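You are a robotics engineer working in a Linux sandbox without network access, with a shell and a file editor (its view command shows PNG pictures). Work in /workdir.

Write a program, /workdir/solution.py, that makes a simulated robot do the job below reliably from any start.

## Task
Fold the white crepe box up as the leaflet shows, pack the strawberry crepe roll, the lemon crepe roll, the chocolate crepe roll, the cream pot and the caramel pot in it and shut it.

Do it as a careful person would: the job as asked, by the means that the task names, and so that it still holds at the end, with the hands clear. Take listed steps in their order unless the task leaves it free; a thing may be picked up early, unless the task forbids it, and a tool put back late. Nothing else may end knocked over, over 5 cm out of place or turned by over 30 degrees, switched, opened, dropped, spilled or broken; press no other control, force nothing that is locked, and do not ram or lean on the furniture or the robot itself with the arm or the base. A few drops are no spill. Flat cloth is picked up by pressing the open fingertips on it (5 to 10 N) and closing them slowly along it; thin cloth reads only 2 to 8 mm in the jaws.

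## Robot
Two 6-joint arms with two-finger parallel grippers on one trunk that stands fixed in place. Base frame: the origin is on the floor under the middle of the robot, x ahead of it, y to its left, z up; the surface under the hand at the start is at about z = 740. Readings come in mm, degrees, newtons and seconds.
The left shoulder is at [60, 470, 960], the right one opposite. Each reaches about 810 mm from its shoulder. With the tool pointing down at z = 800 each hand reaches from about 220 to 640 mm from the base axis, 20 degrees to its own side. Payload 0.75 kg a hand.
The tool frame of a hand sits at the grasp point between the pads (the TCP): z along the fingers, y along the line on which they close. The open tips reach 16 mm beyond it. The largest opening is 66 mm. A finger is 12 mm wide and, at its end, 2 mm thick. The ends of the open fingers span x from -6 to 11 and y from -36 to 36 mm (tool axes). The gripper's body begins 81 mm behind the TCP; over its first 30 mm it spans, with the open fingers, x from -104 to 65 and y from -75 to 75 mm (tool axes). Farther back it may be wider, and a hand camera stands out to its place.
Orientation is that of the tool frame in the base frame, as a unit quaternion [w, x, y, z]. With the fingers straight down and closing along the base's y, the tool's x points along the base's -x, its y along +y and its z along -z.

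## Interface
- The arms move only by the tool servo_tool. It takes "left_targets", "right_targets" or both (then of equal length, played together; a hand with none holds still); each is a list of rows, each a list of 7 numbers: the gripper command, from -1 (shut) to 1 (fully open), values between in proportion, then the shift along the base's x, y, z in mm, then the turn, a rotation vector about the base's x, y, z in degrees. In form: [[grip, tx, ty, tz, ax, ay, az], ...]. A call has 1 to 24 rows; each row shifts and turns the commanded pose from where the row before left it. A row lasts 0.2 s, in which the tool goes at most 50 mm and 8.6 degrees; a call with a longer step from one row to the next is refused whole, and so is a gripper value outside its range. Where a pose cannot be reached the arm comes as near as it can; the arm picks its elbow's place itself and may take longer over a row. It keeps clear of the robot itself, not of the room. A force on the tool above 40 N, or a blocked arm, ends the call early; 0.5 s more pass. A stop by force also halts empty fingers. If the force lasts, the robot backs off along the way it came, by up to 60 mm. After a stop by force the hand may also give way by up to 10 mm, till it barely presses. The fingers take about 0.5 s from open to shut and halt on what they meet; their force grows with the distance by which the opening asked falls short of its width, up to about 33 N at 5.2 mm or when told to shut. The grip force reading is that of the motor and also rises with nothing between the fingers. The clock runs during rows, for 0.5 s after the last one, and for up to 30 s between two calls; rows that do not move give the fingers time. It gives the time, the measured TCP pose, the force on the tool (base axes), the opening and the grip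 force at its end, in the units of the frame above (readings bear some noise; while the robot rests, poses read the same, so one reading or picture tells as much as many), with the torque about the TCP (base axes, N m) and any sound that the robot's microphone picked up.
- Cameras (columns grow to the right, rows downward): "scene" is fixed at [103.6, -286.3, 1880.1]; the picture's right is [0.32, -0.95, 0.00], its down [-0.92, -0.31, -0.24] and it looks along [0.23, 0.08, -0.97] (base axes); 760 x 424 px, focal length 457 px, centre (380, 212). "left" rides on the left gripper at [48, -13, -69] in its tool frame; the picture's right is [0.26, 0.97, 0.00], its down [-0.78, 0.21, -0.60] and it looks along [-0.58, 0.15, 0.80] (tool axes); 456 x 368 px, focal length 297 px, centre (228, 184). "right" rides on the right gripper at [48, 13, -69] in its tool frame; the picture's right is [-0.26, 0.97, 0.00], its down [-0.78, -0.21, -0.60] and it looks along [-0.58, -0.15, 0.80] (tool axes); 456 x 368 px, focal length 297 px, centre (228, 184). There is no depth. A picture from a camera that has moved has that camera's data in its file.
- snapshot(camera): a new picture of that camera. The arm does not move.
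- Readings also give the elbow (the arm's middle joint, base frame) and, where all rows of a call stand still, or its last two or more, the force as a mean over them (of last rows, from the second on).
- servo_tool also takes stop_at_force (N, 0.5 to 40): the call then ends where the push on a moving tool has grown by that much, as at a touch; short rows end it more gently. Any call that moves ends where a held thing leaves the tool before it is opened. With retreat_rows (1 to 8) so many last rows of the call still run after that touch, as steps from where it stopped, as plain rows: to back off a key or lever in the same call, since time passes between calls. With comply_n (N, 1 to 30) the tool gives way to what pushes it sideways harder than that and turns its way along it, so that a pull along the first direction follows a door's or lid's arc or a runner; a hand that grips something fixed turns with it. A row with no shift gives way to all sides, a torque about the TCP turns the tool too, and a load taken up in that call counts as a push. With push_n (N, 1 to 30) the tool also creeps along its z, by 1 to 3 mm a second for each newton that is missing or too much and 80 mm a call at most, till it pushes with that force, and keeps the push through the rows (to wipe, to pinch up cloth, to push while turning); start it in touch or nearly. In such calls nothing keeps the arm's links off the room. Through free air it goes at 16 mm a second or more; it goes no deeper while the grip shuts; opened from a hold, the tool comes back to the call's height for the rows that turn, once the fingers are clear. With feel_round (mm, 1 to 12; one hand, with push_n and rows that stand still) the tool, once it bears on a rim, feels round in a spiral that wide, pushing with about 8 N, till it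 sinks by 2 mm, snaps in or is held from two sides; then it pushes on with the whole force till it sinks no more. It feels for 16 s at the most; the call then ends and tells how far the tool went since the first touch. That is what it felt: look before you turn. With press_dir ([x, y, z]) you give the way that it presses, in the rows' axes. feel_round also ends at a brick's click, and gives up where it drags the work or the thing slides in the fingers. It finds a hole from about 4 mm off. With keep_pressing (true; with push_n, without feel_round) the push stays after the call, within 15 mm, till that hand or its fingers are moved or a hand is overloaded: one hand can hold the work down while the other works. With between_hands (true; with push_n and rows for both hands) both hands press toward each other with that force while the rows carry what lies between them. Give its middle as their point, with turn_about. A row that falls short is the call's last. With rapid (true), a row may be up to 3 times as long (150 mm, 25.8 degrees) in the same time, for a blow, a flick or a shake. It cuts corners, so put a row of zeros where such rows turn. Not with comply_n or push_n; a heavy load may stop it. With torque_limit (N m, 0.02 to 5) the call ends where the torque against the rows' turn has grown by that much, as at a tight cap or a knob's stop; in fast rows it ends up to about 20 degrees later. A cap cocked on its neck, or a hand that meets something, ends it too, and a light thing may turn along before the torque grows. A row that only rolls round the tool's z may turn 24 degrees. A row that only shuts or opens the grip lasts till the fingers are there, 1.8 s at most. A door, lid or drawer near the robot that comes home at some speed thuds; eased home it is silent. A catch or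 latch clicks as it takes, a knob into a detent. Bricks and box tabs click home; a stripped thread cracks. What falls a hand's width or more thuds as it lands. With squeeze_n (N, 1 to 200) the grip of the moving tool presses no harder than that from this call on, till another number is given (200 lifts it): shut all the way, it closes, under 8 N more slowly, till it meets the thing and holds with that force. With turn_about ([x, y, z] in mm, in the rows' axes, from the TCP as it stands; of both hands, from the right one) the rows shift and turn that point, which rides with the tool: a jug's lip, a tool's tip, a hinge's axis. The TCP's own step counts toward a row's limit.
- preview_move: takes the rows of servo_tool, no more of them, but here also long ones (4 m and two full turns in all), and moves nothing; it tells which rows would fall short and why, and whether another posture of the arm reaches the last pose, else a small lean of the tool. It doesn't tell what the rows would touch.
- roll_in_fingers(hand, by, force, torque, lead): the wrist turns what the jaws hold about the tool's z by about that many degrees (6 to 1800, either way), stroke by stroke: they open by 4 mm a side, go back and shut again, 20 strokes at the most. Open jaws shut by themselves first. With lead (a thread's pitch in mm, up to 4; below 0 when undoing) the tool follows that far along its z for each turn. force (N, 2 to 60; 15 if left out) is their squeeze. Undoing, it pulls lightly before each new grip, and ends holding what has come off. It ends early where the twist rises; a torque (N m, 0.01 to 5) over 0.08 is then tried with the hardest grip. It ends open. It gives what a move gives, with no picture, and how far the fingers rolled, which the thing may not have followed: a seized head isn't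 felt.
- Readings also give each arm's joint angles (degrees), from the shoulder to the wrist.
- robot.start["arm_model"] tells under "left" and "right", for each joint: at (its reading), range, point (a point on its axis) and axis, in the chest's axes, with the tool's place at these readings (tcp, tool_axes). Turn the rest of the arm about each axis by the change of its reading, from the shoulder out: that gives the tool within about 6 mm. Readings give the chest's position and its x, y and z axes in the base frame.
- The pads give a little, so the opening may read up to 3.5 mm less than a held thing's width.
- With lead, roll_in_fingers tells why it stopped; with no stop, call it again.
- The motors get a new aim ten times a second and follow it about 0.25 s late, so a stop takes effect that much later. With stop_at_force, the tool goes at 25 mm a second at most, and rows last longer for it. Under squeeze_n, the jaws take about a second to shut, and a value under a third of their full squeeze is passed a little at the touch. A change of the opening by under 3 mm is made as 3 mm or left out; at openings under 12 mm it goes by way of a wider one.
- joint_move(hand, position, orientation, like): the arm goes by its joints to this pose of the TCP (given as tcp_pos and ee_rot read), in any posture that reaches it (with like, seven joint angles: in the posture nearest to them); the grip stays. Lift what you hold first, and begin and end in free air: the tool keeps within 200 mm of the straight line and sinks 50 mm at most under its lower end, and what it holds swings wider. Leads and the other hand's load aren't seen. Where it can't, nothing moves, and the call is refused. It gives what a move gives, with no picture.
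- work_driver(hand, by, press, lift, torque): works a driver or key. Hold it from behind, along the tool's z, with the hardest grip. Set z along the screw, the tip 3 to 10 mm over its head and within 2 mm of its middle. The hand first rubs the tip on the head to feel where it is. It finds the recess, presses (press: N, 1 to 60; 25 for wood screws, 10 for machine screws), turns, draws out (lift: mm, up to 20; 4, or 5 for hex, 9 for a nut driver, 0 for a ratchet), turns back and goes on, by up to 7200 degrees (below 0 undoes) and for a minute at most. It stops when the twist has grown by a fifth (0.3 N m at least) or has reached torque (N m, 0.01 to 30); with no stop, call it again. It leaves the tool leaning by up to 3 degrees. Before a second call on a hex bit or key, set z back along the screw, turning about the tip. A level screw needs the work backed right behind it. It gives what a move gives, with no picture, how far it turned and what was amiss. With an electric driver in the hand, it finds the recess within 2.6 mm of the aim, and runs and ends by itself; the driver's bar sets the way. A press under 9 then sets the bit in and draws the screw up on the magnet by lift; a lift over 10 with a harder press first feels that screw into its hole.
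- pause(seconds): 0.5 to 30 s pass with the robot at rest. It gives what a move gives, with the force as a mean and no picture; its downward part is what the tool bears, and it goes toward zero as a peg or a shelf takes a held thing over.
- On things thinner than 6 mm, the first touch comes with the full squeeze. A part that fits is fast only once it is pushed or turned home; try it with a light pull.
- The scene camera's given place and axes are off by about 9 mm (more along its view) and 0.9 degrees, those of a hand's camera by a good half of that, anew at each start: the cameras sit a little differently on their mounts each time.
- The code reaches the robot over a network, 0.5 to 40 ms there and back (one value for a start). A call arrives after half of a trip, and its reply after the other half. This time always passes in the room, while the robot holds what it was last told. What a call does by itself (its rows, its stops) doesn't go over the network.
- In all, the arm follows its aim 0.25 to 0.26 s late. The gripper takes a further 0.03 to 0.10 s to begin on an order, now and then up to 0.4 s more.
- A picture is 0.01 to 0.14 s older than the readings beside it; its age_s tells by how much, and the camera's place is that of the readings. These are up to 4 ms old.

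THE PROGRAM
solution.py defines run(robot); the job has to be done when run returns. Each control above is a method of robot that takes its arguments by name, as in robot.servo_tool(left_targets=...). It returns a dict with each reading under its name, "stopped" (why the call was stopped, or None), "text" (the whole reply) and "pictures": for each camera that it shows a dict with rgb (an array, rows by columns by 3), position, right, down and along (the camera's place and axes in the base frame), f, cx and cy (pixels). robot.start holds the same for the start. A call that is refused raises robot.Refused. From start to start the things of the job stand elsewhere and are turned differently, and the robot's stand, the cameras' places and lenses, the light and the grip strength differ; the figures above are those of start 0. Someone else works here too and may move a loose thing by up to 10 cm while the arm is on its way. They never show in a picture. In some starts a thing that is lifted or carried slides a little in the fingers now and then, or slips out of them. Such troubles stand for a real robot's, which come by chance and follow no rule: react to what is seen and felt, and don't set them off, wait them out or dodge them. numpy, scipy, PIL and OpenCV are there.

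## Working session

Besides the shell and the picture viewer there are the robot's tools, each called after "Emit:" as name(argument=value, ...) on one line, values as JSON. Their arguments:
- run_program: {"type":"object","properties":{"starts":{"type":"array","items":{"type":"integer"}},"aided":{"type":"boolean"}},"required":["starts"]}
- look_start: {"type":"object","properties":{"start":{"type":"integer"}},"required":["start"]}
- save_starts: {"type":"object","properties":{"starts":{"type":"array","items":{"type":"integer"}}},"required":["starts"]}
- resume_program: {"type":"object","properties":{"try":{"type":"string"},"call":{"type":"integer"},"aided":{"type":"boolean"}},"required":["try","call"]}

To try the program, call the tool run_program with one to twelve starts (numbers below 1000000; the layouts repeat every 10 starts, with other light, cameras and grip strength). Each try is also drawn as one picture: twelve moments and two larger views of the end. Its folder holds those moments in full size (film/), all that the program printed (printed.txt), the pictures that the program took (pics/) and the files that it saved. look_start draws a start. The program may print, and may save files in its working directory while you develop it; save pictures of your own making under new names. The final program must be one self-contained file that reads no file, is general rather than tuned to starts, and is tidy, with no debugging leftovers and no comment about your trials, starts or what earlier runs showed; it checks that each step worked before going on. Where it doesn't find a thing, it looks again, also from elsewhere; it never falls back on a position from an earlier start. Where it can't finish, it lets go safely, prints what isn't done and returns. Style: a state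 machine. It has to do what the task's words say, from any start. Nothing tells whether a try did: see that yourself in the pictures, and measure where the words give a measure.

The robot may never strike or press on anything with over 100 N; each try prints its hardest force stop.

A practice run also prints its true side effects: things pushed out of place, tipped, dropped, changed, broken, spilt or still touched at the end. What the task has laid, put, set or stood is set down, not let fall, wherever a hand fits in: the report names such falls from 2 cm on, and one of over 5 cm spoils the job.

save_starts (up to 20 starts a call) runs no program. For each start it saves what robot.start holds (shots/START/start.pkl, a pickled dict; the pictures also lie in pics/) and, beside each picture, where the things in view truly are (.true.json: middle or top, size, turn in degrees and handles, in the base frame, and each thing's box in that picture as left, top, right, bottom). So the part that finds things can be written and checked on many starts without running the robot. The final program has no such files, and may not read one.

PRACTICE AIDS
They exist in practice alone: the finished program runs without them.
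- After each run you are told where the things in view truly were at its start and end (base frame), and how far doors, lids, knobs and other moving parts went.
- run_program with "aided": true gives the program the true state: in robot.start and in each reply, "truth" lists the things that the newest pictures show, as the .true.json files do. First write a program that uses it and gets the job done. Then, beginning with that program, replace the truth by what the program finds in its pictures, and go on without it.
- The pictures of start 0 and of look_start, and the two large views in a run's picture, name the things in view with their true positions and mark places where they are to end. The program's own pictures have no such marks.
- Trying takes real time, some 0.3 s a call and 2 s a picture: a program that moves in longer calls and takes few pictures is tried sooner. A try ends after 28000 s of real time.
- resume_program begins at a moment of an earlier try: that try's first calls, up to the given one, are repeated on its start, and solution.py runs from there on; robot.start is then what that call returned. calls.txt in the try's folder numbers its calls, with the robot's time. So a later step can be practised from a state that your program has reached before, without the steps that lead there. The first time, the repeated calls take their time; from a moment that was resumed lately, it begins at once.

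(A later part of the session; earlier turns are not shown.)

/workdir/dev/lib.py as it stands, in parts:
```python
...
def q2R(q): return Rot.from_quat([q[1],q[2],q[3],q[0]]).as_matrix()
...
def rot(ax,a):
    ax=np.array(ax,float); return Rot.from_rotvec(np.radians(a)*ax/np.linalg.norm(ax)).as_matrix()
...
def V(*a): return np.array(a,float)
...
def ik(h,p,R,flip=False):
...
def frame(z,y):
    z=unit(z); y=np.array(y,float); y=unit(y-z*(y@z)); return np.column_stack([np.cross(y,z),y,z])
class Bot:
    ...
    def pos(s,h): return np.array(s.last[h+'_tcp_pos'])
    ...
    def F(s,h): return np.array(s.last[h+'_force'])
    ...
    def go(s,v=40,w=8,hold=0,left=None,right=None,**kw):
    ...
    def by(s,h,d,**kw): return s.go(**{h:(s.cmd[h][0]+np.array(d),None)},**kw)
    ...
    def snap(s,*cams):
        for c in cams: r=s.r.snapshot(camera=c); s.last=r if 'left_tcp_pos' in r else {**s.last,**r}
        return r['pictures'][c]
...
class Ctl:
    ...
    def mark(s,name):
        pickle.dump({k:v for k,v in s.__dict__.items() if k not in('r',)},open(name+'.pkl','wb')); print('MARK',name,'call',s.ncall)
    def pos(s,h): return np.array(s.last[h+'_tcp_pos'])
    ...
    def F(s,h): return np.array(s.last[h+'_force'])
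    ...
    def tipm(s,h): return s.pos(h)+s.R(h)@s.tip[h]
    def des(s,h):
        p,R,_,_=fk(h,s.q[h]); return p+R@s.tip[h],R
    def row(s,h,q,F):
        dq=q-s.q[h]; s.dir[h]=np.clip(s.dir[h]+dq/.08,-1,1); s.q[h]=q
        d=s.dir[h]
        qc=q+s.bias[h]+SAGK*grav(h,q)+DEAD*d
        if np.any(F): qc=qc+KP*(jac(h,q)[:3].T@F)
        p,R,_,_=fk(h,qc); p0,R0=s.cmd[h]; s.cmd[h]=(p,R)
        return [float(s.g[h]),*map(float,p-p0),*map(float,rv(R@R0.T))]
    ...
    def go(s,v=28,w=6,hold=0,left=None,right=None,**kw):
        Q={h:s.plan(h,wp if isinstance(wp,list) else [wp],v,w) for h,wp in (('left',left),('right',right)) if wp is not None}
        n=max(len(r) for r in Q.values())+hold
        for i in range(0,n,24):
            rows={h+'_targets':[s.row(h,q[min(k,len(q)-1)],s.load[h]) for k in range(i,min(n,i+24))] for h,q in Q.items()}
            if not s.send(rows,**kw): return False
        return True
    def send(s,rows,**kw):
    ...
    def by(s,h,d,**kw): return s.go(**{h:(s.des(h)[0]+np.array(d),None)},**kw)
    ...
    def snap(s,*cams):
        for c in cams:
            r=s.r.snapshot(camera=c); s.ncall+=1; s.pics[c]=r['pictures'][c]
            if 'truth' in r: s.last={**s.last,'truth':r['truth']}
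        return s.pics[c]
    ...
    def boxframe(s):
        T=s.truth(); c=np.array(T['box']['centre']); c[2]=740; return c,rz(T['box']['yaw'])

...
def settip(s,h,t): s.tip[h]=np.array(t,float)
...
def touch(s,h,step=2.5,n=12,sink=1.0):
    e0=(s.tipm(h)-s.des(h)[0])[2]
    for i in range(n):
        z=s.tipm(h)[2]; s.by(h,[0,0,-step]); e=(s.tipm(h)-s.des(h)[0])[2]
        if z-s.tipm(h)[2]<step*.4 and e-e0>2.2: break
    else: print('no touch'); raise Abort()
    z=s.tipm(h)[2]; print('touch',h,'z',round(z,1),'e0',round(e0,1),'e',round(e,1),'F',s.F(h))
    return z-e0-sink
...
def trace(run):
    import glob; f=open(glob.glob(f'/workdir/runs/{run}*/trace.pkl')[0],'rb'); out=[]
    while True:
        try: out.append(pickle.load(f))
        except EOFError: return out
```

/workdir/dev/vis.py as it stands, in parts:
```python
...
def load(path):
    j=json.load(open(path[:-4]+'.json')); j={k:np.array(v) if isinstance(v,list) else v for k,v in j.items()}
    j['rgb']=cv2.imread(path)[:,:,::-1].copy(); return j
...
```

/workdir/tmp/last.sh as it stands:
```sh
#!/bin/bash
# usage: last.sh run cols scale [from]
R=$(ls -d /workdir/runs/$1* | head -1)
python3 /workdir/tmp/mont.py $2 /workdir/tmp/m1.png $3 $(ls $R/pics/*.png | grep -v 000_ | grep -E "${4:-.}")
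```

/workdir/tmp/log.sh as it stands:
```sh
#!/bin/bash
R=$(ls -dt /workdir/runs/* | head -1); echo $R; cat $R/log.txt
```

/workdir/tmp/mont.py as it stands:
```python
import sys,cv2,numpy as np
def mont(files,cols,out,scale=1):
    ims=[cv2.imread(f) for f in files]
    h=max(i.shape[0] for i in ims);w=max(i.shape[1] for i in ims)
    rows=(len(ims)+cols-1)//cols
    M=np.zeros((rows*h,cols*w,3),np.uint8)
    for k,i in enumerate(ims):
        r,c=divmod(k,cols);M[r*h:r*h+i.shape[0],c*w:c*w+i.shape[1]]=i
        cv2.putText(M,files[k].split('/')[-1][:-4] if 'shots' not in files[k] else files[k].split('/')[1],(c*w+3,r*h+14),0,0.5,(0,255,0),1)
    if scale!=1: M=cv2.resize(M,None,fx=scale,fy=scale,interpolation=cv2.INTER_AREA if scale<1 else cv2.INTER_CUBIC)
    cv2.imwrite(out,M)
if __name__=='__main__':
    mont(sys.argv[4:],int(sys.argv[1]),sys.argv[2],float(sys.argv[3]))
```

Emit:
resume_program(try="018_start0", call=23, aided=true)

```text
start 0: the program ran to its end; ended at 85 s after 37 calls; force stops 0; side effects: takeaway left side is still touched; picture: runs/020_start0/film.png
truly, at the start (base frame, mm): white crepe box middle [397.0, 154.0, 741.0], turned 178.0 degrees; strawberry crepe roll middle [451.0, 466.0, 750.0], turned -32.0 degrees; white crepe box inside top [397.0, 152.0, 743.0], turned 178.0 degrees; lemon crepe roll middle [654.0, 356.0, 750.0], turned -144.0 degrees; chocolate crepe roll middle [624.0, -430.0, 750.0], turned -144.0 degrees; cream pot middle [348.0, -395.0, 750.0], turned -99.0 degrees; caramel pot middle [328.0, -513.0, 750.0], turned -80.0 degrees; white crepe box right lid wing middle [271.0, -107.0, 741.0], turned to 0.0 degrees (shut 90.0, open 0.0); white crepe box lid middle [389.0, -107.0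, 741.0], turned to 0.0 degrees (shut 90.0, open 0.0); white crepe box lid flap middle [385.0, -231.0, 741.0], turned to 0.0 degrees (shut 90.0, open 0.0); white crepe box right side middle [269.0, 158.0, 741.0], turned to 0.0 degrees (shut 90.0, open 0.0); white crepe box right front ear middle [273.0, 290.0, 741.0], turned to -0.0 degrees (shut 90.0, open 0.0); white crepe box front wall middle [401.0, 287.0, 741.0], turned to -0.0 degrees (shut 90.0, open 0.0); white crepe box right back ear middle [265.0, 25.0, 741.0], turned to 0.0 degrees (shut 90.0, open 0.0); white crepe box back wall middle [393.0, 21.0, 741.0], turned to -0.0 degrees (shut 90.0, open 0.0); white crepe box left lid wing middle [507.0, -115.0, 741.0], turned to 0.0 degrees (shut 90.0, open 0.0)
truly, at the end (base frame, mm): white crepe box middle [400.0, 159.0, 744.0], turned 175.0 degrees; strawberry crepe roll middle [451.0, 466.0, 750.0], turned -32.0 degrees; white crepe box inside top [400.0, 158.0, 746.0], turned 175.0 degrees; lemon crepe roll middle [654.0, 356.0, 750.0], turned -144.0 degrees; chocolate crepe roll middle [624.0, -430.0, 750.0], turned -144.0 degrees; cream pot middle [348.0, -395.0, 750.0], turned -99.0 degrees; caramel pot middle [328.0, -513.0, 750.0], turned -80.0 degrees; white crepe box left side middle [528.0, 147.0, 741.0], turned to 1.6 degrees (shut 90.0, open 0.0); white crepe box left front ear middle [540.0, 279.0, 742.0], turned to 0.7 degrees (shut 90.0, open 0.0); white crepe box front wall middle [413.0, 292.0, 744.0], turned to 0.1 degrees (shut 90.0, open 0.0); white crepe box wall top middle [415.0, 322.0, 744.0], turned to -0.0 degrees (shut 90.0, open 0.0); white crepe box inner wall middle [418.0, 351.0, 745.0], turned to -0.0 degrees (shut 90.0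, open 0.0); white crepe box left back ear middle [515.0, 15.0, 742.0], turned to 0.2 degrees (shut 90.0, open 0.0); white crepe box back wall middle [387.0, 27.0, 744.0], turned to -0.0 degrees (shut 90.0, open 0.0); white crepe box right side middle [272.0, 171.0, 748.0], turned to 0.0 degrees (shut 90.0, open 0.0); white crepe box right front ear middle [285.0, 303.0, 748.0], turned to 0.0 degrees (shut 90.0, open 0.0)
truly, parts that move: white crepe box right lid wing turns from 90 (shut) to 0 (open) degrees: 0 at the start, 0 to 0 on the way, 0 at the end; white crepe box lid turns from 90 (shut) to 0 (open) degrees: 0 at the start, 0 to 0 on the way, 0 at the end; white crepe box lid flap turns from 90 (shut) to 0 (open) degrees: 0 at the start, 0 to 0 on the way, 0 at the end; white crepe box right side turns from 90 (shut) to 0 (open) degrees: 0 at the start, 0 to 0 on the way, 0 at the end; white crepe box right front ear turns from 90 (shut) to 0 (open) degrees: -0 at the start, -0 to -0 on the way, 0 at the end; white crepe box front wall turns from 90 (shut) to 0 (open) degrees: -0 at the start, -0 to 0.4 on the way, 0.1 at the end; white crepe box right back ear turns from 90 (shut) to 0 (open) degrees: 0 at the start, 0 to 0 on the way, 0 at the end; white crepe box back wall turns from 90 (shut) to 0 (open) degrees: -0 at the start, -0 to 0.6 on the way, -0 at the end
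```

```bash
cd /workdir; tmp/log.sh | cut -c1-170; bash tmp/last.sh 020 3 0.8
```

```text
/workdir/runs/020_start0
touch left z 742.8 e0 2.9 e 6.8 F [-11.2   6.7   9.7]
squeezed op 49.6 9.7 err [ 5.  -0.9  5.8] F [ 3.8 -1.9 23.5] box ([402.0, 155.0, 742.0], 177.0, 0) {}
up op 49.6 19.6 err [ 0.5 -2.3  8.1] F [ 0.9 -1.1 21. ] box ([402.0, 155.0, 741.0], 177.0, 0) {'LS': 30.0}
back op 26.4 3.1 err [ 0.4 -2.2  6.1] F [-7.4  3.4 16.1] box ([408.0, 156.0, 743.0], 176.0, 1) {'LS': 2.2}
open op 66.0 0.0 err [-0.4 -1.  -0.2] F [ 0.1 -0.3 -4.1] box ([425.0, 160.0, 741.0], 173.0, 0) {'LS': 7.2}
free op 65.6 0.0 err [ 0.7 -2.2  4.2] F [-12.2   6.1   5.1] box ([427.0, 161.0, 745.0], 173.0, 2) {'LS': 2.1}
closed op 5.6 2.0 err [9.9 3.6 7.5] F [12.8 -4.7 10.8] box ([385.0, 159.0, 744.0], 177.0, 2) {'LS': 1.6, 'LFE': 0.7}
10 op 0.0 22.8 err [8.3 4.3 7.3] F [11.  -4.1 10.7] box ([380.0, 158.0, 744.0], 178.0, 2) {'LS': 1.6, 'LFE': 0.7}
20 op 0.0 22.5 err [9.  3.7 8. ] F [10.7 -3.6  9.1] box ([379.0, 158.0, 744.0], 178.0, 2) {'LS': 1.6, 'LFE': 0.7}
30 op 0.0 22.5 err [6.3 3.  7.3] F [ 5.8 -2.8 11.6] box ([379.0, 158.0, 744.0], 178.0, 2) {'LS': 1.6, 'LFE': 0.7}
MARK c0 call 52
held op 0.0 22.7 err [6.4 3.  7.3] F [ 6.  -2.4 11.9] box ([379.0, 158.0, 744.0], 178.0, 2) {'LS': 1.6, 'LFE': 0.7}
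back op 0.0 22.3 err [2.9 0.9 3.6] F [-9.3  5.2  3.8] box ([373.0, 153.0, 742.0], 179.0, 0) {'LS': 3.1, 'LFE': 0.7}
open op 65.6 0.0 err [ 1.9 -1.5  6.8] F [ 0.9 -1.4  4.3] box ([400.0, 159.0, 744.0], 175.0, 2) {'LS': 1.6, 'LFE': 0.7}
wait op 65.6 0.0 err [ 2.  -1.5  6.9] F [ 0.2 -0.4  4.5] box ([400.0, 159.0, 744.0], 175.0, 2) {'LS': 1.6, 'LFE': 0.7}
wait op 65.6 0.1 err [ 2.1 -1.5  6.9] F [ 0.1 -0.3  3.8] box ([400.0, 159.0, 744.0], 175.0, 2) {'LS': 1.6, 'LFE': 0.7}
```

```bash
cd /workdir; python3 - <<'E'
import sys; sys.path.insert(0,'dev')
from lib import *
np.set_printoptions(precision=2)
for run,sg in (('015',1),('016',1),('019',-1),('020',-1)):
  print(run)
  for n,cmd,q,d,l in trace(run):
    if l['left_opening']>64.5 or l['left_opening']<40: continue
    R=q2R(l['left_ee_rot']); r=R@V(0,sg*(l['left_opening']/2+1),16)/1000; F=V(*l['left_force']); T=V(*l['left_ft_torque'])
    ang=[t['now'] for t in l['truth'] if t['name'].endswith('side')]
    print(n,max(ang),F,T-np.cross(r,F),l['left_grasp_force'])
E
```

```text
015Traceback (most recent call last):
  File "<stdin>", line 9, in <module>
KeyError: 'now'
```

```bash
cd /workdir; python3 - <<'E'
import sys; sys.path.insert(0,'dev')
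from lib import *
np.set_printoptions(precision=2)
for run,sg in (('015',1),('016',1),('019',-1),('020',-1)):
  print(run)
  for n,cmd,q,d,l in trace(run):
    if l['left_opening']>64.5 or l['left_opening']<40: continue
    R=q2R(l['left_ee_rot']); r=R@V(0,sg*(l['left_opening']/2+1),16)/1000; F=V(*l['left_force']); T=V(*l['left_ft_torque'])
    ang=[t['now'] for t in l['truth'] if t['name'].endswith(' side')]
    print(n,max(ang),F,T-np.cross(r,F),l['left_grasp_force'])
E
```

```text
015
27 0.0 [-4.7  7.7 17.7] [-0.12  0.02 -0.13] 5.8
29 3.2 [-4.1  6.8 14.4] [-0.12 -0.31 -0.15] 6.3
30 7.0 [-3.6  4.1 12.8] [-0.09 -0.44 -0.05] 5.6
31 11.5 [ 0.5 -2.1 13.5] [ 0.26 -0.29  0.1 ] 6.4
32 0.1 [ 3.5 -2.5 10.2] [0.16 0.2  0.01] 0.0
016
27 -0.0 [-0.2  1.1 24.6] [0.27 0.67 0.01] 12.8
28 5.5 [-5.2  6.7 20.7] [-0.09 -0.35 -0.22] 13.4
29 11.5 [-5.2  4.9 20.5] [-0.04 -0.49 -0.09] 12.3
30 16.6 [-5.7  7.6 21.6] [-0.12 -0.58 -0.17] 11.7
31 21.2 [-5.5  5.7 21.6] [-0.15 -0.57 -0.09] 11.9
34 4.8 [ 7.2 -9.   7.9] [0.57 0.24 0.2 ] 0.1
019
33 0.0 [-3.7  1.5 24.8] [-0.14 -0.48  0.03] 9.5
35 6.8 [11.3 -5.6 17.3] [ 0.17  0.51 -0.16] 8.7
36 12.8 [ 8.1 -4.8 19.3] [ 0.22  0.61 -0.1 ] 16.6
37 17.6 [ 6.6 -4.6 20.9] [ 0.23  0.71 -0.04] 20.0
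38 23.0 [ 4.6 -3.7 22.8] [0.28 0.68 0.03] 20.0
39 27.8 [ 2.8 -2.4 23.6] [0.3  0.69 0.11] 20.0
40 33.2 [-3.4 -0.7 27.1] [0.34 0.61 0.2 ] 19.9
41 38.5 [-5.   1.8 25.3] [0.22 0.42 0.32] 19.4
42 12.5 [-0.2  0.2  0.8] [ 0.18 -0.14  0.11] 0.0
020
33 0.1 [ 3.8 -1.9 23.5] [ 0.14  0.3  -0.05] 9.7
34 8.2 [11.1 -5.6 14.7] [ 0.2   0.57 -0.12] 9.1
35 30.0 [ 0.9 -1.1 21. ] [0.22 0.66 0.16] 19.6
41 2.0 [ 3.4 -2.1 27.7] [ 0.23 -1.39  0.  ] 0.1
42 1.8 [13.6 -7.7 14.6] [ 0.19 -0.48 -0.28] 2.0
43 1.8 [13.7 -6.7 13.8] [ 0.19 -0.35 -0.26] 1.8
```

```bash
cd /workdir; cat >> dev/lib.py <<'E'
def seq(s,h,items,**kw):
    for i in range(0,len(items),24):
        rows=[]
        for p,R,g in items[i:i+24]:
            q=ik(h,p,R)
            if q is None: raise ValueError(f'unreachable {h} {p}')
            s.g[h]=float(np.clip(g,-1,1)); rows.append(s.row(h,q,s.load[h]))
        if not s.send({h+'_targets':rows},**kw): return False
    return True
Ctl.seq=seq
E
cat > solution.py <<'E'
import sys; sys.path.insert(0,'/workdir/dev')
from lib import *
@experiment
def run(robot):
    b=Ctl(robot); c,B=b.boxframe(); W=lambda *p:c+B@V(*p)
    h='left'; o=B[:,0]; ax=np.cross(o,[0,0,1]); R0=frame([0,0,-1],-o)
    Rr=lambda a:rot(ax,a-2.5)@R0
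    op=lambda:b.last[h+'_opening']
    def st(tag):
        r=b.R(h)@V(0,op()/2+1,16); m=(V(*b.last[h+'_ft_torque'])-np.cross(r/1000,b.F(h)))@ax
        print(tag,'op',op(),b.last[h+'_grasp_force'],'tip',b.pos(h)+r-p,'F',b.F(h),'M %.2f'%m,end=''); b.ang()
    def mv(a1,a2,w1,w2,g=None,n=None,hold=0,**kw):
        n=n or int(max(1,abs(a2-a1)/4,abs(w2-w1)/5)); it=[]
        for t in list(np.arange(1,n+1)/n)+[1]*hold:
            R=Rr(a1+(a2-a1)*t); w=w1+(w2-w1)*t; it.append((p-R@V(0,w/2+1,16),R,w/33-1 if g is None else g))
        b.seq(h,it,**kw)
    b.settip(h,(0,34,16))
    Y=-70; X=95
    b.go(left=(W(X,Y,90),Rr(0)),right=(V(330,-400,1000),None)); b.snap('left')
    b.go(left=(W(X,Y,12),Rr(0)),v=15); b.touch(h,step=2); p=b.des(h)[0]; b.snap('left')
    b.load[h]=V(0,0,-14)
    mv(0,0,66,66,g=1); mv(0,0,66,58,g=-1,n=5,squeeze_n=14); st('sq')
    mv(0,8,op(),op(),g=-1,squeeze_n=14); st(8)
    mv(8,30,op(),op(),g=-1,squeeze_n=20); st(30)
    mv(30,52,op(),op(),g=-1,squeeze_n=20); st(52); b.mark('a')
    for cyc in range(5):
        w=op(); w2=min(66,w+16)
        mv(52,52,w,w2,squeeze_n=200,hold=2); st('open')
        mv(52,0,w2,66); st('back')
        mv(0,0,66,48,g=-1,n=4,hold=2,squeeze_n=200); st('closed')
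        mv(0,25,op(),op(),g=-1); st(25)
        mv(25,52,op(),op(),g=-1); st(52); b.snap('left'); b.mark(f'c{cyc}')
        if op()<10: break
    w=op(); mv(52,10,w,w,g=-1); st('10'); mv(10,0,w,66); st('open'); b.snap('left')
    for i in range(2): robot.pause(seconds=10); mv(0,0,66,66); st('wait')
E
```

```text
(no output)
```

Emit:
run_program(starts=[3], aided=true)

```text
start 3: the program ran to its end; ended at 56 s after 28 calls; force stops 0; side effects: takeaway right side is still touched; picture: runs/021_start3/film.png
truly, at the start (base frame, mm): white crepe box middle [446.0, 94.0, 741.0], turned -174.0 degrees; strawberry crepe roll middle [510.0, 460.0, 750.0], turned 2.0 degrees; white crepe box inside top [446.0, 93.0, 743.0], turned -174.0 degrees; lemon crepe roll middle [376.0, 347.0, 750.0], turned 18.0 degrees; chocolate crepe roll middle [641.0, -338.0, 750.0], turned 161.0 degrees; cream pot middle [482.0, -394.0, 750.0], turned 10.0 degrees; caramel pot middle [545.0, -498.0, 750.0], turned -169.0 degrees; white crepe box right side middle [319.0, 81.0, 741.0], turned to 0.0 degrees (shut 90.0, open 0.0); white crepe box right back ear middle [332.0, -51.0, 741.0], turned to 0.0 degrees (shut 90.0, open 0.0); white crepe box right lid wing middle [356.0, -181.0, 741.0], turned to 0.0 degrees (shut 90.0, open 0.0); white crepe box right front ear middle [305.0, 213.0, 741.0], turned to -0.0 degrees (shut 90.0, open 0.0); white crepe box back wall middle [460.0, -38.0, 741.0], turned to -0.0 degrees (shut 90.0, open 0.0); white crepe box front wall middle [433.0, 227.0, 741.0], turned to -0.0 degrees (shut 90.0, open 0.0); white crepe box lid middle [473.0, -166.0, 741.0], turned to 0.0 degrees (shut 90.0, open 0.0); white crepe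 box wall top middle [430.0, 257.0, 741.0], turned to -0.0 degrees (shut 90.0, open 0.0); white crepe box inner wall middle [427.0, 286.0, 741.0], turned to 0.0 degrees (shut 90.0, open 0.0)
truly, at the end (base frame, mm): white crepe box middle [492.0, 89.0, 742.0], turned -176.0 degrees; strawberry crepe roll middle [510.0, 460.0, 750.0], turned 2.0 degrees; white crepe box inside top [492.0, 88.0, 743.0], turned -176.0 degrees; lemon crepe roll middle [376.0, 347.0, 750.0], turned 18.0 degrees; chocolate crepe roll middle [642.0, -344.0, 750.0], turned 166.0 degrees; cream pot middle [482.0, -394.0, 750.0], turned 10.0 degrees; caramel pot middle [545.0, -498.0, 750.0], turned -169.0 degrees; white crepe box right front ear middle [355.0, 213.0, 742.0], turned to 1.2 degrees (shut 90.0, open 0.0); white crepe box right side middle [364.0, 80.0, 741.0], turned to -0.1 degrees (shut 90.0, open 0.0); white crepe box front wall middle [483.0, 222.0, 741.0], turned to 0.0 degrees (shut 90.0, open 0.0); white crepe box wall top middle [481.0, 252.0, 742.0], turned to -0.0 degrees (shut 90.0, open 0.0); white crepe box right back ear middle [373.0, -52.0, 742.0], turned to 0.6 degrees (shut 90.0, open 0.0); white crepe box inner wall middle [478.0, 281.0, 742.0], turned to 0.0 degrees (shut 90.0, open 0.0); white crepe box back wall middle [501.0, -44.0, 742.0], turned to -0.1 degrees (shut 90.0, open 0.0); white crepe box left front ear middle [610.0, 230.0, 742.0], turned to 0.2 degrees (shut 90.0, open 0.0); white crepe box left side middle [620.0, 98.0, 742.0], turned to 0.0 degrees (shut 90.0, open 0.0)
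truly, parts that move: white crepe box right side turns from 90 (shut) to 0 (open) degrees: 0 at the start, -0.3 to 0.1 on the way, -0.1 at the end; white crepe box right back ear turns from 90 (shut) to 0 (open) degrees: 0 at the start, 0 to 0.6 on the way, 0.6 at the end; white crepe box right lid wing turns from 90 (shut) to 0 (open) degrees: 0 at the start, 0 to 0 on the way, 0 at the end; white crepe box right front ear turns from 90 (shut) to 0 (open) degrees: -0 at the start, -0 to 2.9 on the way, 1.2 at the end; white crepe box back wall turns from 90 (shut) to 0 (open) degrees: -0 at the start, -0.2 to -0 on the way, -0.1 at the end; white crepe box front wall turns from 90 (shut) to 0 (open) degrees: -0 at the start, -0 to 0.1 on the way, 0 at the end; white crepe box lid turns from 90 (shut) to 0 (open) degrees: 0 at the start, 0 to 0 on the way, 0 at the end; white crepe box wall top turns from 90 (shut) to 0 (open) degrees: -0 at the start, -0 to -0 on the way, -0 at the end
```

```bash
cd /workdir; tmp/log.sh | cut -c1-170; bash tmp/last.sh 021 4 0.8
```

```text
/workdir/runs/021_start3
touch left z 743.7 e0 0.5 e 3.7 F [-2.5  2.  11.3]
sq op 57.0 12.3 tip [-0.2  1.6  3.4] F [-7.8  9.2 23.5] M -0.15 box ([446.0, 94.0, 742.0], -174.0, 0) {}
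8 op 35.2 0.2 tip [-3.3  3.1  2.4] F [ 1.2  2.8 16.8] M 0.12 box ([444.0, 94.0, 742.0], -174.0, 0) {}
30 op 0.0 25.6 tip [-15.7   4.3   0.4] F [-4.8  4.5  6.6] M -0.24 box ([436.0, 94.0, 741.0], -172.0, 0) {}
52 op 0.0 25.5 tip [-5.3 -3.1 -0.5] F [-12.6   7.   17.1] M -1.92 box ([445.0, 87.0, 741.0], -173.0, 0) {}
MARK a call 15
open op 14.4 0.1 tip [-4.2 -3.8 -0.1] F [ 9.  -7.   6.9] M 0.39 box ([445.0, 86.0, 741.0], -173.0, 0) {}
back op 65.9 0.0 tip [-0.2 -3.8  3.9] F [ 5.5 -8.5  7.6] M 0.13 box ([446.0, 92.0, 741.0], -173.0, 0) {}
closed op 0.0 23.8 tip [-38.   -8.3   2.3] F [-13.9   9.5  28.3] M -0.07 box ([460.0, 93.0, 742.0], -173.0, 0) {'RFE': 2.9}
25 op 0.0 23.5 tip [-18.   -8.9   0.1] F [-12.5   3.4  18.6] M -0.25 box ([481.0, 86.0, 742.0], -174.0, 0) {'RFE': 1.7}
52 op 0.0 23.3 tip [-8.5 -6.9 -0.6] F [-13.    3.8  16.9] M -1.93 box ([487.0, 85.0, 741.0], -175.0, 0) {'RFE': 1.3}
MARK c0 call 21
10 op 0.0 23.6 tip [-4.8 -4.6  1.5] F [ 5.5 -8.6  8.4] M 0.30 box ([487.0, 85.0, 742.0], -175.0, 0) {'RFE': 1.3}
open op 65.9 0.4 tip [ 3.3 -3.3  3.7] F [ 7.6 -7.3  7.5] M 0.14 box ([493.0, 89.0, 742.0], -176.0, 0) {'RFE': 1.3}
wait op 65.9 0.8 tip [ 2.5 -2.8  3.7] F [ 5.1 -5.4  8.2] M 0.08 box ([492.0, 89.0, 742.0], -176.0, 0) {'RFE': 1.2}
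wait op 65.9 0.3 tip [ 2.1 -2.5  3.7] F [ 5.  -6.1  7.9] M 0.14 box ([492.0, 89.0, 742.0], -176.0, 0) {'RFE': 1.2}
```

View /workdir/tmp/m1.png

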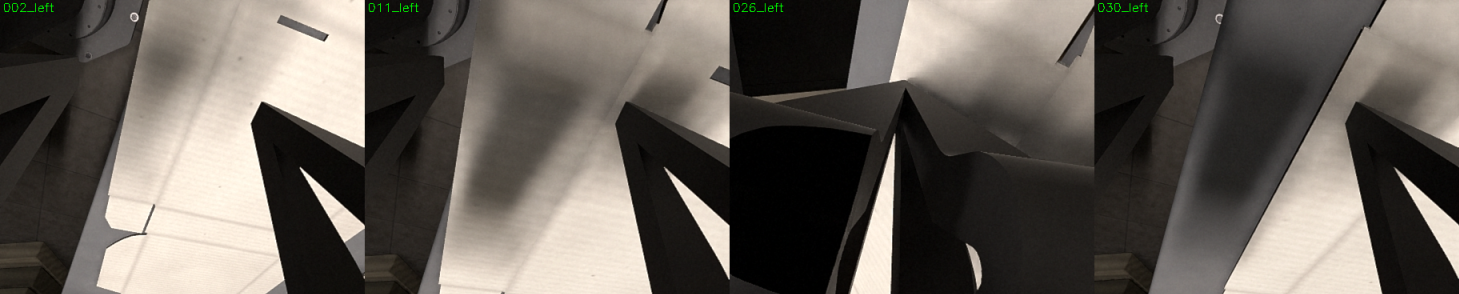

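```bash
cd /workdir; python3 - <<'E'
s=open('solution.py').read()
s=s.replace("Rr=lambda a:rot(ax,a-2.5)@R0","a0=0; Rr=lambda a:rot(ax,a+a0)@R0")
s=s.replace("""    b.go(left=(W(X,Y,12),Rr(0)),v=15); b.touch(h,step=2); p=b.des(h)[0]; b.snap('left')
""","""    b.go(left=(W(0,0,12),Rr(0)),v=20); b.touch(h,step=2); b.load[h]=V(0,0,-6); b.by(h,[25,60,0],v=10); b.load[h]=V(0,0,0); b.by(h,[0,0,30]); c,B=b.boxframe()
    o=B[:,0]; ax=np.cross(o,[0,0,1]); R0=frame([0,0,-1],-o)
    b.go(left=(W(X,Y,12),Rr(6)),v=15); b.touch(h,step=2); z1=b.tipm(h)[2]
    b.go(left=(W(X,Y,22),Rr(-10)),v=15); b.touch(h,step=2); z2=(b.pos(h)+b.R(h)@V(0,-34,16))[2]
    a0=np.degrees((z2-z1)/68); print('z',z1,z2,'roll',a0)
    b.go(left=(W(X,Y,12),Rr(0)),v=15); b.touch(h,step=2); p=b.des(h)[0]; b.snap('left'); b.mark('s')
""")
s=s.replace("st(8)","st(8); assert op()>45")
open('solution.py','w').write(s)
E
```

```text
(no output)
```

Emit:
run_program(starts=[3], aided=true)

```text
start 3: the program ran to its end; ended at 32 s after 35 calls; force stops 1, the hardest at 41 N; side effects: none; picture: runs/022_start3/film.png
truly, at the start (base frame, mm): white crepe box middle [446.0, 94.0, 741.0], turned -174.0 degrees; strawberry crepe roll middle [510.0, 460.0, 750.0], turned 2.0 degrees; white crepe box inside top [446.0, 93.0, 743.0], turned -174.0 degrees; lemon crepe roll middle [376.0, 347.0, 750.0], turned 18.0 degrees; chocolate crepe roll middle [641.0, -338.0, 750.0], turned 161.0 degrees; cream pot middle [482.0, -394.0, 750.0], turned 10.0 degrees; caramel pot middle [545.0, -498.0, 750.0], turned -169.0 degrees; white crepe box right side middle [319.0, 81.0, 741.0], turned to 0.0 degrees (shut 90.0, open 0.0); white crepe box right back ear middle [332.0, -51.0, 741.0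], turned to 0.0 degrees (shut 90.0, open 0.0); white crepe box right lid wing middle [356.0, -181.0, 741.0], turned to 0.0 degrees (shut 90.0, open 0.0); white crepe box right front ear middle [305.0, 213.0, 741.0], turned to -0.0 degrees (shut 90.0, open 0.0); white crepe box back wall middle [460.0, -38.0, 741.0], turned to -0.0 degrees (shut 90.0, open 0.0); white crepe box front wall middle [433.0, 227.0, 741.0], turned to -0.0 degrees (shut 90.0, open 0.0); white crepe box lid middle [473.0, -166.0, 741.0], turned to 0.0 degrees (shut 90.0, open 0.0); white crepe box wall top middle [430.0, 257.0, 741.0], turned to -0.0 degrees (shut 90.0, open 0.0); white crepe box inner wall middle [427.0, 286.0, 741.0], turned to 0.0 degrees (shut 90.0, open 0.0)
truly, at the end (base frame, mm): white crepe box middle [459.0, 126.0, 741.0], turned -175.0 degrees; strawberry crepe roll middle [510.0, 460.0, 750.0], turned 2.0 degrees; white crepe box inside top [459.0, 124.0, 743.0], turned -175.0 degrees; lemon crepe roll middle [376.0, 356.0, 750.0], turned 11.0 degrees; chocolate crepe roll middle [641.0, -338.0, 750.0], turned 161.0 degrees; cream pot middle [482.0, -394.0, 750.0], turned 10.0 degrees; caramel pot middle [545.0, -498.0, 750.0], turned -169.0 degrees; white crepe box right front ear middle [319.0, 246.0, 742.0], turned to 0.0 degrees (shut 90.0, open 0.0); white crepe box right side middle [331.0, 114.0, 742.0], turned to 0.0 degrees (shut 90.0, open 0.0); white crepe box front wall middle [446.0, 259.0, 742.0], turned to 0.0 degrees (shut 90.0, open 0.0); white crepe box wall top middle [444.0, 288.0, 742.0], turned to 0.0 degrees (shut 90.0, open 0.0); white crepe box inner wall middle [441.0, 317.0, 742.0], turned to -0.0 degrees (shut 90.0, open 0.0); white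 crepe box right back ear middle [344.0, -18.0, 742.0], turned to 0.0 degrees (shut 90.0, open 0.0); white crepe box back wall middle [472.0, -7.0, 742.0], turned to 0.0 degrees (shut 90.0, open 0.0); white crepe box left front ear middle [574.0, 270.0, 742.0], turned to 0.0 degrees (shut 90.0, open 0.0); white crepe box left side middle [587.0, 138.0, 742.0], turned to 0.1 degrees (shut 90.0, open 0.0)
truly, parts that move: white crepe box right side turns from 90 (shut) to 0 (open) degrees: 0 at the start, 0 to 0 on the way, 0 at the end; white crepe box right back ear turns from 90 (shut) to 0 (open) degrees: 0 at the start, 0 to 0 on the way, 0 at the end; white crepe box right lid wing turns from 90 (shut) to 0 (open) degrees: 0 at the start, 0 to 0 on the way, 0 at the end; white crepe box right front ear turns from 90 (shut) to 0 (open) degrees: -0 at the start, -0 to -0 on the way, 0 at the end; white crepe box back wall turns from 90 (shut) to 0 (open) degrees: -0 at the start, -0 to -0 on the way, 0 at the end; white crepe box front wall turns from 90 (shut) to 0 (open) degrees: -0 at the start, -0 to -0 on the way, 0 at the end; white crepe box lid turns from 90 (shut) to 0 (open) degrees: 0 at the start, 0 to 0 on the way, 0 at the end; white crepe box wall top turns from 90 (shut) to 0 (open) degrees: -0 at the start, -0 to -0 on the way, 0 at the end
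ABORTED
```

```bash
cd /workdir; tmp/log.sh | cut -c1-170; bash tmp/last.sh 022 4 0.8
```

```text
/workdir/runs/022_start3
touch left z 748.2 e0 1.7 e 4.2 F [-0.6  0.9  3.1]
touch left z 743.0 e0 -0.0 e 3.0 F [-4.   2.6 13. ]
touch left z 744.3 e0 -0.4 e 2.3 F [-4.6  4.5 11.7]
z 743.0294574783138 732.5438244849948 roll -8.835037000592724
touch left z 750.1 e0 0.9 e 4.1 F [-6.   8.7 14.5]
MARK s call 32
!! 34 ['stops so far: 1, the hardest at 41 N', 'stopped in row 5 (left hand): the force on the tool passed its limit at 41 N (the readings are from after the stop); the c
Traceback (most recent call last):
  File "/workdir/dev/lib.py", line 185, in run
    try: f(robot)
         ~^^^^^^^
  File "solution.py", line 27, in run
    mv(0,0,66,66,g=1); mv(0,0,66,58,g=-1,n=5,squeeze_n=14); st('sq')
                       ~~^^^^^^^^^^^^^^^^^^^^^^^^^^^^^^^^^
  File "solution.py", line 16, in mv
    b.seq(h,it,**kw)
    ~~~~~^^^^^^^^^^^
  File "/workdir/dev/lib.py", line 212, in seq
    if not s.send({h+'_targets':rows},**kw): return False
           ~~~~~~^^^^^^^^^^^^^^^^^^^^^^^^^^
  File "/workdir/dev/lib.py", line 151, in send
    if 'stop_at_force' not in kw: s.snap('scene'); raise Abort()
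                                                   ^^^^^^^^^^^^^
lib.Abort
```

```bash
cd /workdir; cat >> dev/lib.py <<'E'
def land(s,h,z0=742,depth=7):
    p=s.des(h)[0]; s.go(**{h:(V(p[0],p[1],z0-depth),None)},v=5)
    z=s.tipm(h)[2]; print('land',h,round(z,1),'F',s.F(h)); return z
Ctl.land=land
E
python3 - <<'E'
s=open('solution.py').read()
a=s.index("    b.go(left=(W(0,0,12)"); e=s.index("    b.load[h]=V(0,0,-14)")
s=s[:a]+"""    b.go(left=(W(0,0,12),Rr(0)),v=20); b.land(h,743,8); b.by(h,[40,55,0],v=10); b.by(h,[0,0,35]); c,B=b.boxframe(); b.ang()
    o=B[:,0]; ax=np.cross(o,[0,0,1]); R0=frame([0,0,-1],-o)
    b.go(left=(W(X,Y,12),Rr(6)),v=15); z1=b.land(h,743,6)
    b.go(left=(W(X,Y,25),Rr(-10)),v=15); b.land(h,752,6); z2=(b.pos(h)+b.R(h)@V(0,-34,16))[2]
    a0=np.degrees((z2-z1)/68); print('z',z1,z2,'roll',a0); b.by(h,[0,0,15])
    b.go(left=(W(X,Y,12),Rr(0)),v=15); b.land(h,z1,3); p=b.des(h)[0]; b.snap('left'); b.mark('s')
"""+s[e:].replace('-14','-12')
open('solution.py','w').write(s)
E
```

```text
(no output)
```

Emit:
run_program(starts=[3], aided=true)

```text
start 3: the program ran to its end; ended at 23 s after 17 calls; force stops 0; side effects: takeaway is still touched; picture: runs/023_start3/film.png
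truly, at the start (base frame, mm): white crepe box middle [446.0, 94.0, 741.0], turned -174.0 degrees; strawberry crepe roll middle [510.0, 460.0, 750.0], turned 2.0 degrees; white crepe box inside top [446.0, 93.0, 743.0], turned -174.0 degrees; lemon crepe roll middle [376.0, 347.0, 750.0], turned 18.0 degrees; chocolate crepe roll middle [641.0, -338.0, 750.0], turned 161.0 degrees; cream pot middle [482.0, -394.0, 750.0], turned 10.0 degrees; caramel pot middle [545.0, -498.0, 750.0], turned -169.0 degrees; white crepe box right side middle [319.0, 81.0, 741.0], turned to 0.0 degrees (shut 90.0, open 0.0); white crepe box right back ear middle [332.0, -51.0, 741.0], turned to 0.0 degrees (shut 90.0, open 0.0); white crepe box right lid wing middle [356.0, -181.0, 741.0], turned to 0.0 degrees (shut 90.0, open 0.0); white crepe box right front ear middle [305.0, 213.0, 741.0], turned to -0.0 degrees (shut 90.0, open 0.0); white crepe box back wall middle [460.0, -38.0, 741.0], turned to -0.0 degrees (shut 90.0, open 0.0); white crepe box front wall middle [433.0, 227.0, 741.0], turned to -0.0 degrees (shut 90.0, open 0.0); white crepe box lid middle [473.0, -166.0, 741.0], turned to 0.0 degrees (shut 90.0, open 0.0); white crepe box wall top middle [430.0, 257.0, 741.0], turned to -0.0 degrees (shut 90.0, open 0.0); white crepe box inner wall middle [427.0, 286.0, 741.0], turned to 0.0 degrees (shut 90.0, open 0.0)
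truly, at the end (base frame, mm): white crepe box middle [474.0, 132.0, 742.0], turned -175.0 degrees; strawberry crepe roll middle [510.0, 460.0, 750.0], turned 2.0 degrees; white crepe box inside top [474.0, 131.0, 743.0], turned -175.0 degrees; lemon crepe roll middle [376.0, 362.0, 750.0], turned 11.0 degrees; chocolate crepe roll middle [641.0, -338.0, 750.0], turned 161.0 degrees; cream pot middle [482.0, -394.0, 750.0], turned 10.0 degrees; caramel pot middle [545.0, -498.0, 750.0], turned -169.0 degrees; white crepe box right front ear middle [335.0, 254.0, 742.0], turned to 0.1 degrees (shut 90.0, open 0.0); white crepe box right side middle [346.0, 122.0, 742.0], turned to 0.9 degrees (shut 90.0, open 0.0); white crepe box front wall middle [463.0, 265.0, 742.0], turned to 0.0 degrees (shut 90.0, open 0.0); white crepe box wall top middle [460.0, 295.0, 742.0], turned to 0.0 degrees (shut 90.0, open 0.0); white crepe box inner wall middle [458.0, 324.0, 742.0], turned to -0.0 degrees (shut 90.0, open 0.0); white crepe box right back ear middle [357.0, -10.0, 742.0], turned to 0.2 degrees (shut 90.0, open 0.0); white crepe box back wall middle [484.0, 0.0, 742.0], turned to 0.0 degrees (shut 90.0, open 0.0); white crepe box left front ear middle [590.0, 275.0, 742.0], turned to 0.0 degrees (shut 90.0, open 0.0); white crepe box left side middle [601.0, 143.0, 742.0], turned to 0.0 degrees (shut 90.0, open 0.0)
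truly, parts that move: white crepe box right side turns from 90 (shut) to 0 (open) degrees: 0 at the start, 0 to 0.9 on the way, 0.9 at the end; white crepe box right back ear turns from 90 (shut) to 0 (open) degrees: 0 at the start, 0 to 0.2 on the way, 0.2 at the end; white crepe box right lid wing turns from 90 (shut) to 0 (open) degrees: 0 at the start, 0 to 0 on the way, 0 at the end; white crepe box right front ear turns from 90 (shut) to 0 (open) degrees: -0 at the start, -0 to 0.1 on the way, 0.1 at the end; white crepe box back wall turns from 90 (shut) to 0 (open) degrees: -0 at the start, -0 to -0 on the way, 0 at the end; white crepe box front wall turns from 90 (shut) to 0 (open) degrees: -0 at the start, -0 to 0.1 on the way, 0 at the end; white crepe box lid turns from 90 (shut) to 0 (open) degrees: 0 at the start, 0 to 0 on the way, 0 at the end; white crepe box wall top turns from 90 (shut) to 0 (open) degrees: -0 at the start, -0 to -0 on the way, 0 at the end
ABORTED
```

```bash
cd /workdir; tmp/log.sh | cut -c1-170; bash tmp/last.sh 023 4 0.8
```

```text
/workdir/runs/023_start3
land left 743.4 F [-9.1  7.7 10.1]
 box ([477.0, 134.0, 741.0], -176.0, 0) {}
land left 742.7 F [-1.   2.2 16.7]
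land left 752.0 F [-6.   4.8 23.9]
z 742.7492878462429 740.1056489704138 roll -2.227490443260529
land left 743.7 F [-3.7  4.1 12.4]
MARK s call 14
sq op 56.3 12.4 tip [ 1.  -2.   3.6] F [-6.2  6.2 19.5] M -0.32 box ([479.0, 132.0, 742.0], -176.0, 0) {}
8 op 33.0 0.0 tip [-6.  -0.4  3. ] F [ 1.9 -0.4 13.6] M 0.19 box ([474.0, 132.0, 742.0], -175.0, 0) {'RS': 0.9}
Traceback (most recent call last):
  File "/workdir/dev/lib.py", line 185, in run
    try: f(robot)
         ~^^^^^^^
  File "solution.py", line 28, in run
    mv(0,8,op(),op(),g=-1,squeeze_n=14); st(8); assert op()>45
                                                       ^^^^^^^
AssertionError
```

```bash
cd /workdir; cp solution.py dev/exp_cycle.py; cat > solution.py <<'E'
import sys; sys.path.insert(0,'/workdir/dev')
from lib import *
@experiment
def run(robot):
    b=Ctl(robot,'/workdir/runs/023_start3/s.pkl'); c,B=b.boxframe(); W=lambda *p:c+B@V(*p)
    h='left'; o=B[:,0]; ax=np.cross(o,[0,0,1]); R0=frame([0,0,-1],-o)
    Rr=lambda a:rot(ax,a)@R0
    b.by(h,[0,0,12])
    for X in np.arange(91,112,1.5):
        b.go(left=[(W(X-3,-70,12),Rr(8)),(W(X,-70,9),Rr(8)),(W(X,-70,-2),Rr(8))],v=5)
        c2,B2=b.boxframe(); print(X,B2.T@(b.tipm(h)-c2),b.F(h),end=''); b.ang()
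        if X in (97,103): b.snap('left')
        b.by(h,[0,0,12])
E
```

```text
(no output)
```

Emit:
resume_program(try="023_start3", call=14, aided=true)

```text
start 3: the program ran to its end; ended at 52 s after 31 calls; force stops 0; side effects: none; picture: runs/024_start3/film.png
truly, at the start (base frame, mm): white crepe box middle [446.0, 94.0, 741.0], turned -174.0 degrees; strawberry crepe roll middle [510.0, 460.0, 750.0], turned 2.0 degrees; white crepe box inside top [446.0, 93.0, 743.0], turned -174.0 degrees; lemon crepe roll middle [376.0, 347.0, 750.0], turned 18.0 degrees; chocolate crepe roll middle [641.0, -338.0, 750.0], turned 161.0 degrees; cream pot middle [482.0, -394.0, 750.0], turned 10.0 degrees; caramel pot middle [545.0, -498.0, 750.0], turned -169.0 degrees; white crepe box right side middle [319.0, 81.0, 741.0], turned to 0.0 degrees (shut 90.0, open 0.0); white crepe box right back ear middle [332.0, -51.0, 741.0], turned to 0.0 degrees (shut 90.0, open 0.0); white crepe box right lid wing middle [356.0, -181.0, 741.0], turned to 0.0 degrees (shut 90.0, open 0.0); white crepe box right front ear middle [305.0, 213.0, 741.0], turned to -0.0 degrees (shut 90.0, open 0.0); white crepe box back wall middle [460.0, -38.0, 741.0], turned to -0.0 degrees (shut 90.0, open 0.0); white crepe box front wall middle [433.0, 227.0, 741.0], turned to -0.0 degrees (shut 90.0, open 0.0); white crepe box lid middle [473.0, -166.0, 741.0], turned to 0.0 degrees (shut 90.0, open 0.0); white crepe box wall top middle [430.0, 257.0, 741.0], turned to -0.0 degrees (shut 90.0, open 0.0); white crepe box inner wall middle [427.0, 286.0, 741.0], turned to 0.0 degrees (shut 90.0, open 0.0)
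truly, at the end (base frame, mm): white crepe box middle [478.0, 134.0, 742.0], turned -176.0 degrees; strawberry crepe roll middle [510.0, 460.0, 750.0], turned 2.0 degrees; white crepe box inside top [478.0, 132.0, 743.0], turned -176.0 degrees; lemon crepe roll middle [376.0, 362.0, 750.0], turned 11.0 degrees; chocolate crepe roll middle [641.0, -338.0, 750.0], turned 161.0 degrees; cream pot middle [482.0, -394.0, 750.0], turned 10.0 degrees; caramel pot middle [545.0, -498.0, 750.0], turned -169.0 degrees; white crepe box right front ear middle [341.0, 257.0, 742.0], turned to 0.1 degrees (shut 90.0, open 0.0); white crepe box right side middle [350.0, 124.0, 741.0], turned to -0.0 degrees (shut 90.0, open 0.0); white crepe box front wall middle [468.0, 267.0, 742.0], turned to 0.0 degrees (shut 90.0, open 0.0); white crepe box wall top middle [466.0, 296.0, 742.0], turned to 0.0 degrees (shut 90.0, open 0.0); white crepe box inner wall middle [464.0, 326.0, 742.0], turned to -0.0 degrees (shut 90.0, open 0.0); white crepe box right back ear middle [359.0, -8.0, 742.0], turned to 0.2 degrees (shut 90.0, open 0.0); white crepe box back wall middle [487.0, 1.0, 742.0], turned to -0.0 degrees (shut 90.0, open 0.0); white crepe box left front ear middle [596.0, 275.0, 742.0], turned to 0.0 degrees (shut 90.0, open 0.0); white crepe box left side middle [605.0, 143.0, 742.0], turned to 0.0 degrees (shut 90.0, open 0.0)
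truly, parts that move: white crepe box right side turns from 90 (shut) to 0 (open) degrees: 0 at the start, 0 to 0.1 on the way, -0 at the end; white crepe box right back ear turns from 90 (shut) to 0 (open) degrees: 0 at the start, 0 to 0.2 on the way, 0.2 at the end; white crepe box right lid wing turns from 90 (shut) to 0 (open) degrees: 0 at the start, 0 to 0 on the way, 0 at the end; white crepe box right front ear turns from 90 (shut) to 0 (open) degrees: -0 at the start, -0 to 0.1 on the way, 0.1 at the end; white crepe box back wall turns from 90 (shut) to 0 (open) degrees: -0 at the start, -0 to -0 on the way, -0 at the end; white crepe box front wall turns from 90 (shut) to 0 (open) degrees: -0 at the start, -0 to -0 on the way, 0 at the end; white crepe box lid turns from 90 (shut) to 0 (open) degrees: 0 at the start, 0 to 0 on the way, 0 at the end; white crepe box wall top turns from 90 (shut) to 0 (open) degrees: -0 at the start, -0 to -0 on the way, 0 at the end
```

```bash
cd /workdir; tmp/log.sh | cut -c1-170
```

```text
/workdir/runs/024_start3
91.0 [ 93.  -71.9   2.5] [-6.1  4.6 14.6] box ([479.0, 132.0, 741.0], -176.0, 0) {}
92.5 [ 93.4 -71.6   2.8] [-4.8  6.3 17.1] box ([479.0, 132.0, 741.0], -176.0, 0) {}
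94.0 [ 95.3 -69.7   2.7] [-2.5  3.4 14.9] box ([479.0, 132.0, 741.0], -176.0, 0) {}
95.5 [ 95.8 -69.    2.8] [-0.3  1.  13.1] box ([479.0, 132.0, 741.0], -176.0, 0) {}
97.0 [ 97.6 -69.    2.8] [-3.7  4.7 16. ] box ([479.0, 133.0, 742.0], -176.0, 0) {}
98.5 [ 97.4 -70.1   2.8] [-6.   6.7 18.1] box ([478.0, 133.0, 742.0], -176.0, 0) {}
100.0 [100.3 -70.8   2.5] [-4.2  4.3 13.2] box ([478.0, 133.0, 742.0], -176.0, 0) {}
101.5 [100.7 -70.7   2.5] [-2.   3.  12.1] box ([478.0, 133.0, 742.0], -176.0, 0) {}
103.0 [104.1 -68.2   2.7] [-1.2  1.9 15. ] box ([478.0, 133.0, 742.0], -176.0, 0) {}
104.5 [105.  -67.8   2.6] [-4.9  3.5 20.3] box ([478.0, 134.0, 742.0], -176.0, 0) {}
106.0 [105.6 -69.5   2.7] [-1.1  2.  15.6] box ([478.0, 133.0, 742.0], -176.0, 0) {}
107.5 [106.4 -68.8   2.5] [-5.6  5.6 18. ] box ([477.0, 134.0, 742.0], -176.0, 0) {}
109.0 [107.3 -68.3   2.8] [-1.9  2.1 16.1] box ([478.0, 134.0, 742.0], -176.0, 0) {}
110.5 [110.3 -69.    2.8] [-1.6  3.1 15.6] box ([478.0, 134.0, 742.0], -176.0, 0) {}
```

```bash
cd /workdir; python3 - <<'E'
s=open('dev/exp_cycle.py').read()
s=s.replace("b=Ctl(robot);","b=Ctl(robot,'/workdir/runs/023_start3/s.pkl');")
a=s.index("    b.settip(h,(0,34,16))"); e=s.index("    mv(8,30")
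s=s[:a]+"""    a0=-2.2; p=b.des(h)[0]
    b.load[h]=V(0,0,-16)
    mv(0,0,66,66,g=1); mv(0,0,66,58,g=-1,n=5,squeeze_n=26); st('sq')
    mv(0,8,op(),op(),g=-1,squeeze_n=14); st(8); assert op()>45
"""+s[e:].replace("squeeze_n=20)","squeeze_n=14)")
open('solution.py','w').write(s)
E
```

```text
(no output)
```

Emit:
resume_program(try="023_start3", call=14, aided=true)

```text
start 3: the program ran to its end; ended at 23 s after 3 calls; force stops 0; side effects: takeaway right side is still touched; picture: runs/025_start3/film.png
truly, at the start (base frame, mm): white crepe box middle [446.0, 94.0, 741.0], turned -174.0 degrees; strawberry crepe roll middle [510.0, 460.0, 750.0], turned 2.0 degrees; white crepe box inside top [446.0, 93.0, 743.0], turned -174.0 degrees; lemon crepe roll middle [376.0, 347.0, 750.0], turned 18.0 degrees; chocolate crepe roll middle [641.0, -338.0, 750.0], turned 161.0 degrees; cream pot middle [482.0, -394.0, 750.0], turned 10.0 degrees; caramel pot middle [545.0, -498.0, 750.0], turned -169.0 degrees; white crepe box right side middle [319.0, 81.0, 741.0], turned to 0.0 degrees (shut 90.0, open 0.0); white crepe box right back ear middle [332.0, -51.0, 741.0], turned to 0.0 degrees (shut 90.0, open 0.0); white crepe box right lid wing middle [356.0, -181.0, 741.0], turned to 0.0 degrees (shut 90.0, open 0.0); white crepe box right front ear middle [305.0, 213.0, 741.0], turned to -0.0 degrees (shut 90.0, open 0.0); white crepe box back wall middle [460.0, -38.0, 741.0], turned to -0.0 degrees (shut 90.0, open 0.0); white crepe box front wall middle [433.0, 227.0, 741.0], turned to -0.0 degrees (shut 90.0, open 0.0); white crepe box lid middle [473.0, -166.0, 741.0], turned to 0.0 degrees (shut 90.0, open 0.0); white crepe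 box wall top middle [430.0, 257.0, 741.0], turned to -0.0 degrees (shut 90.0, open 0.0); white crepe box inner wall middle [427.0, 286.0, 741.0], turned to 0.0 degrees (shut 90.0, open 0.0)
truly, at the end (base frame, mm): white crepe box middle [474.0, 133.0, 742.0], turned -176.0 degrees; strawberry crepe roll middle [510.0, 460.0, 750.0], turned 2.0 degrees; white crepe box inside top [474.0, 131.0, 743.0], turned -176.0 degrees; lemon crepe roll middle [376.0, 362.0, 750.0], turned 11.0 degrees; chocolate crepe roll middle [641.0, -338.0, 750.0], turned 161.0 degrees; cream pot middle [482.0, -394.0, 750.0], turned 10.0 degrees; caramel pot middle [545.0, -498.0, 750.0], turned -169.0 degrees; white crepe box right front ear middle [336.0, 255.0, 742.0], turned to 0.2 degrees (shut 90.0, open 0.0); white crepe box right side middle [347.0, 123.0, 741.0], turned to 0.0 degrees (shut 90.0, open 0.0); white crepe box front wall middle [464.0, 266.0, 742.0], turned to 0.2 degrees (shut 90.0, open 0.0); white crepe box wall top middle [462.0, 296.0, 742.0], turned to -0.0 degrees (shut 90.0, open 0.0); white crepe box inner wall middle [459.0, 325.0, 742.0], turned to -0.0 degrees (shut 90.0, open 0.0); white crepe box right back ear middle [357.0, -9.0, 742.0], turned to 0.2 degrees (shut 90.0, open 0.0); white crepe box back wall middle [485.0, 0.0, 742.0], turned to 0.0 degrees (shut 90.0, open 0.0); white crepe box left front ear middle [592.0, 275.0, 742.0], turned to 0.0 degrees (shut 90.0, open 0.0); white crepe box left side middle [602.0, 143.0, 742.0], turned to 0.0 degrees (shut 90.0, open 0.0)
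truly, parts that move: white crepe box right side turns from 90 (shut) to 0 (open) degrees: 0 at the start, 0 to 0.6 on the way, 0 at the end; white crepe box right back ear turns from 90 (shut) to 0 (open) degrees: 0 at the start, 0 to 0.2 on the way, 0.2 at the end; white crepe box right lid wing turns from 90 (shut) to 0 (open) degrees: 0 at the start, 0 to 0 on the way, 0 at the end; white crepe box right front ear turns from 90 (shut) to 0 (open) degrees: -0 at the start, -0 to 0.2 on the way, 0.2 at the end; white crepe box back wall turns from 90 (shut) to 0 (open) degrees: -0 at the start, -0 to -0 on the way, 0 at the end; white crepe box front wall turns from 90 (shut) to 0 (open) degrees: -0 at the start, -0 to 0.2 on the way, 0.2 at the end; white crepe box lid turns from 90 (shut) to 0 (open) degrees: 0 at the start, 0 to 0 on the way, 0 at the end; white crepe box wall top turns from 90 (shut) to 0 (open) degrees: -0 at the start, -0 to -0 on the way, -0 at the end
ABORTED
```

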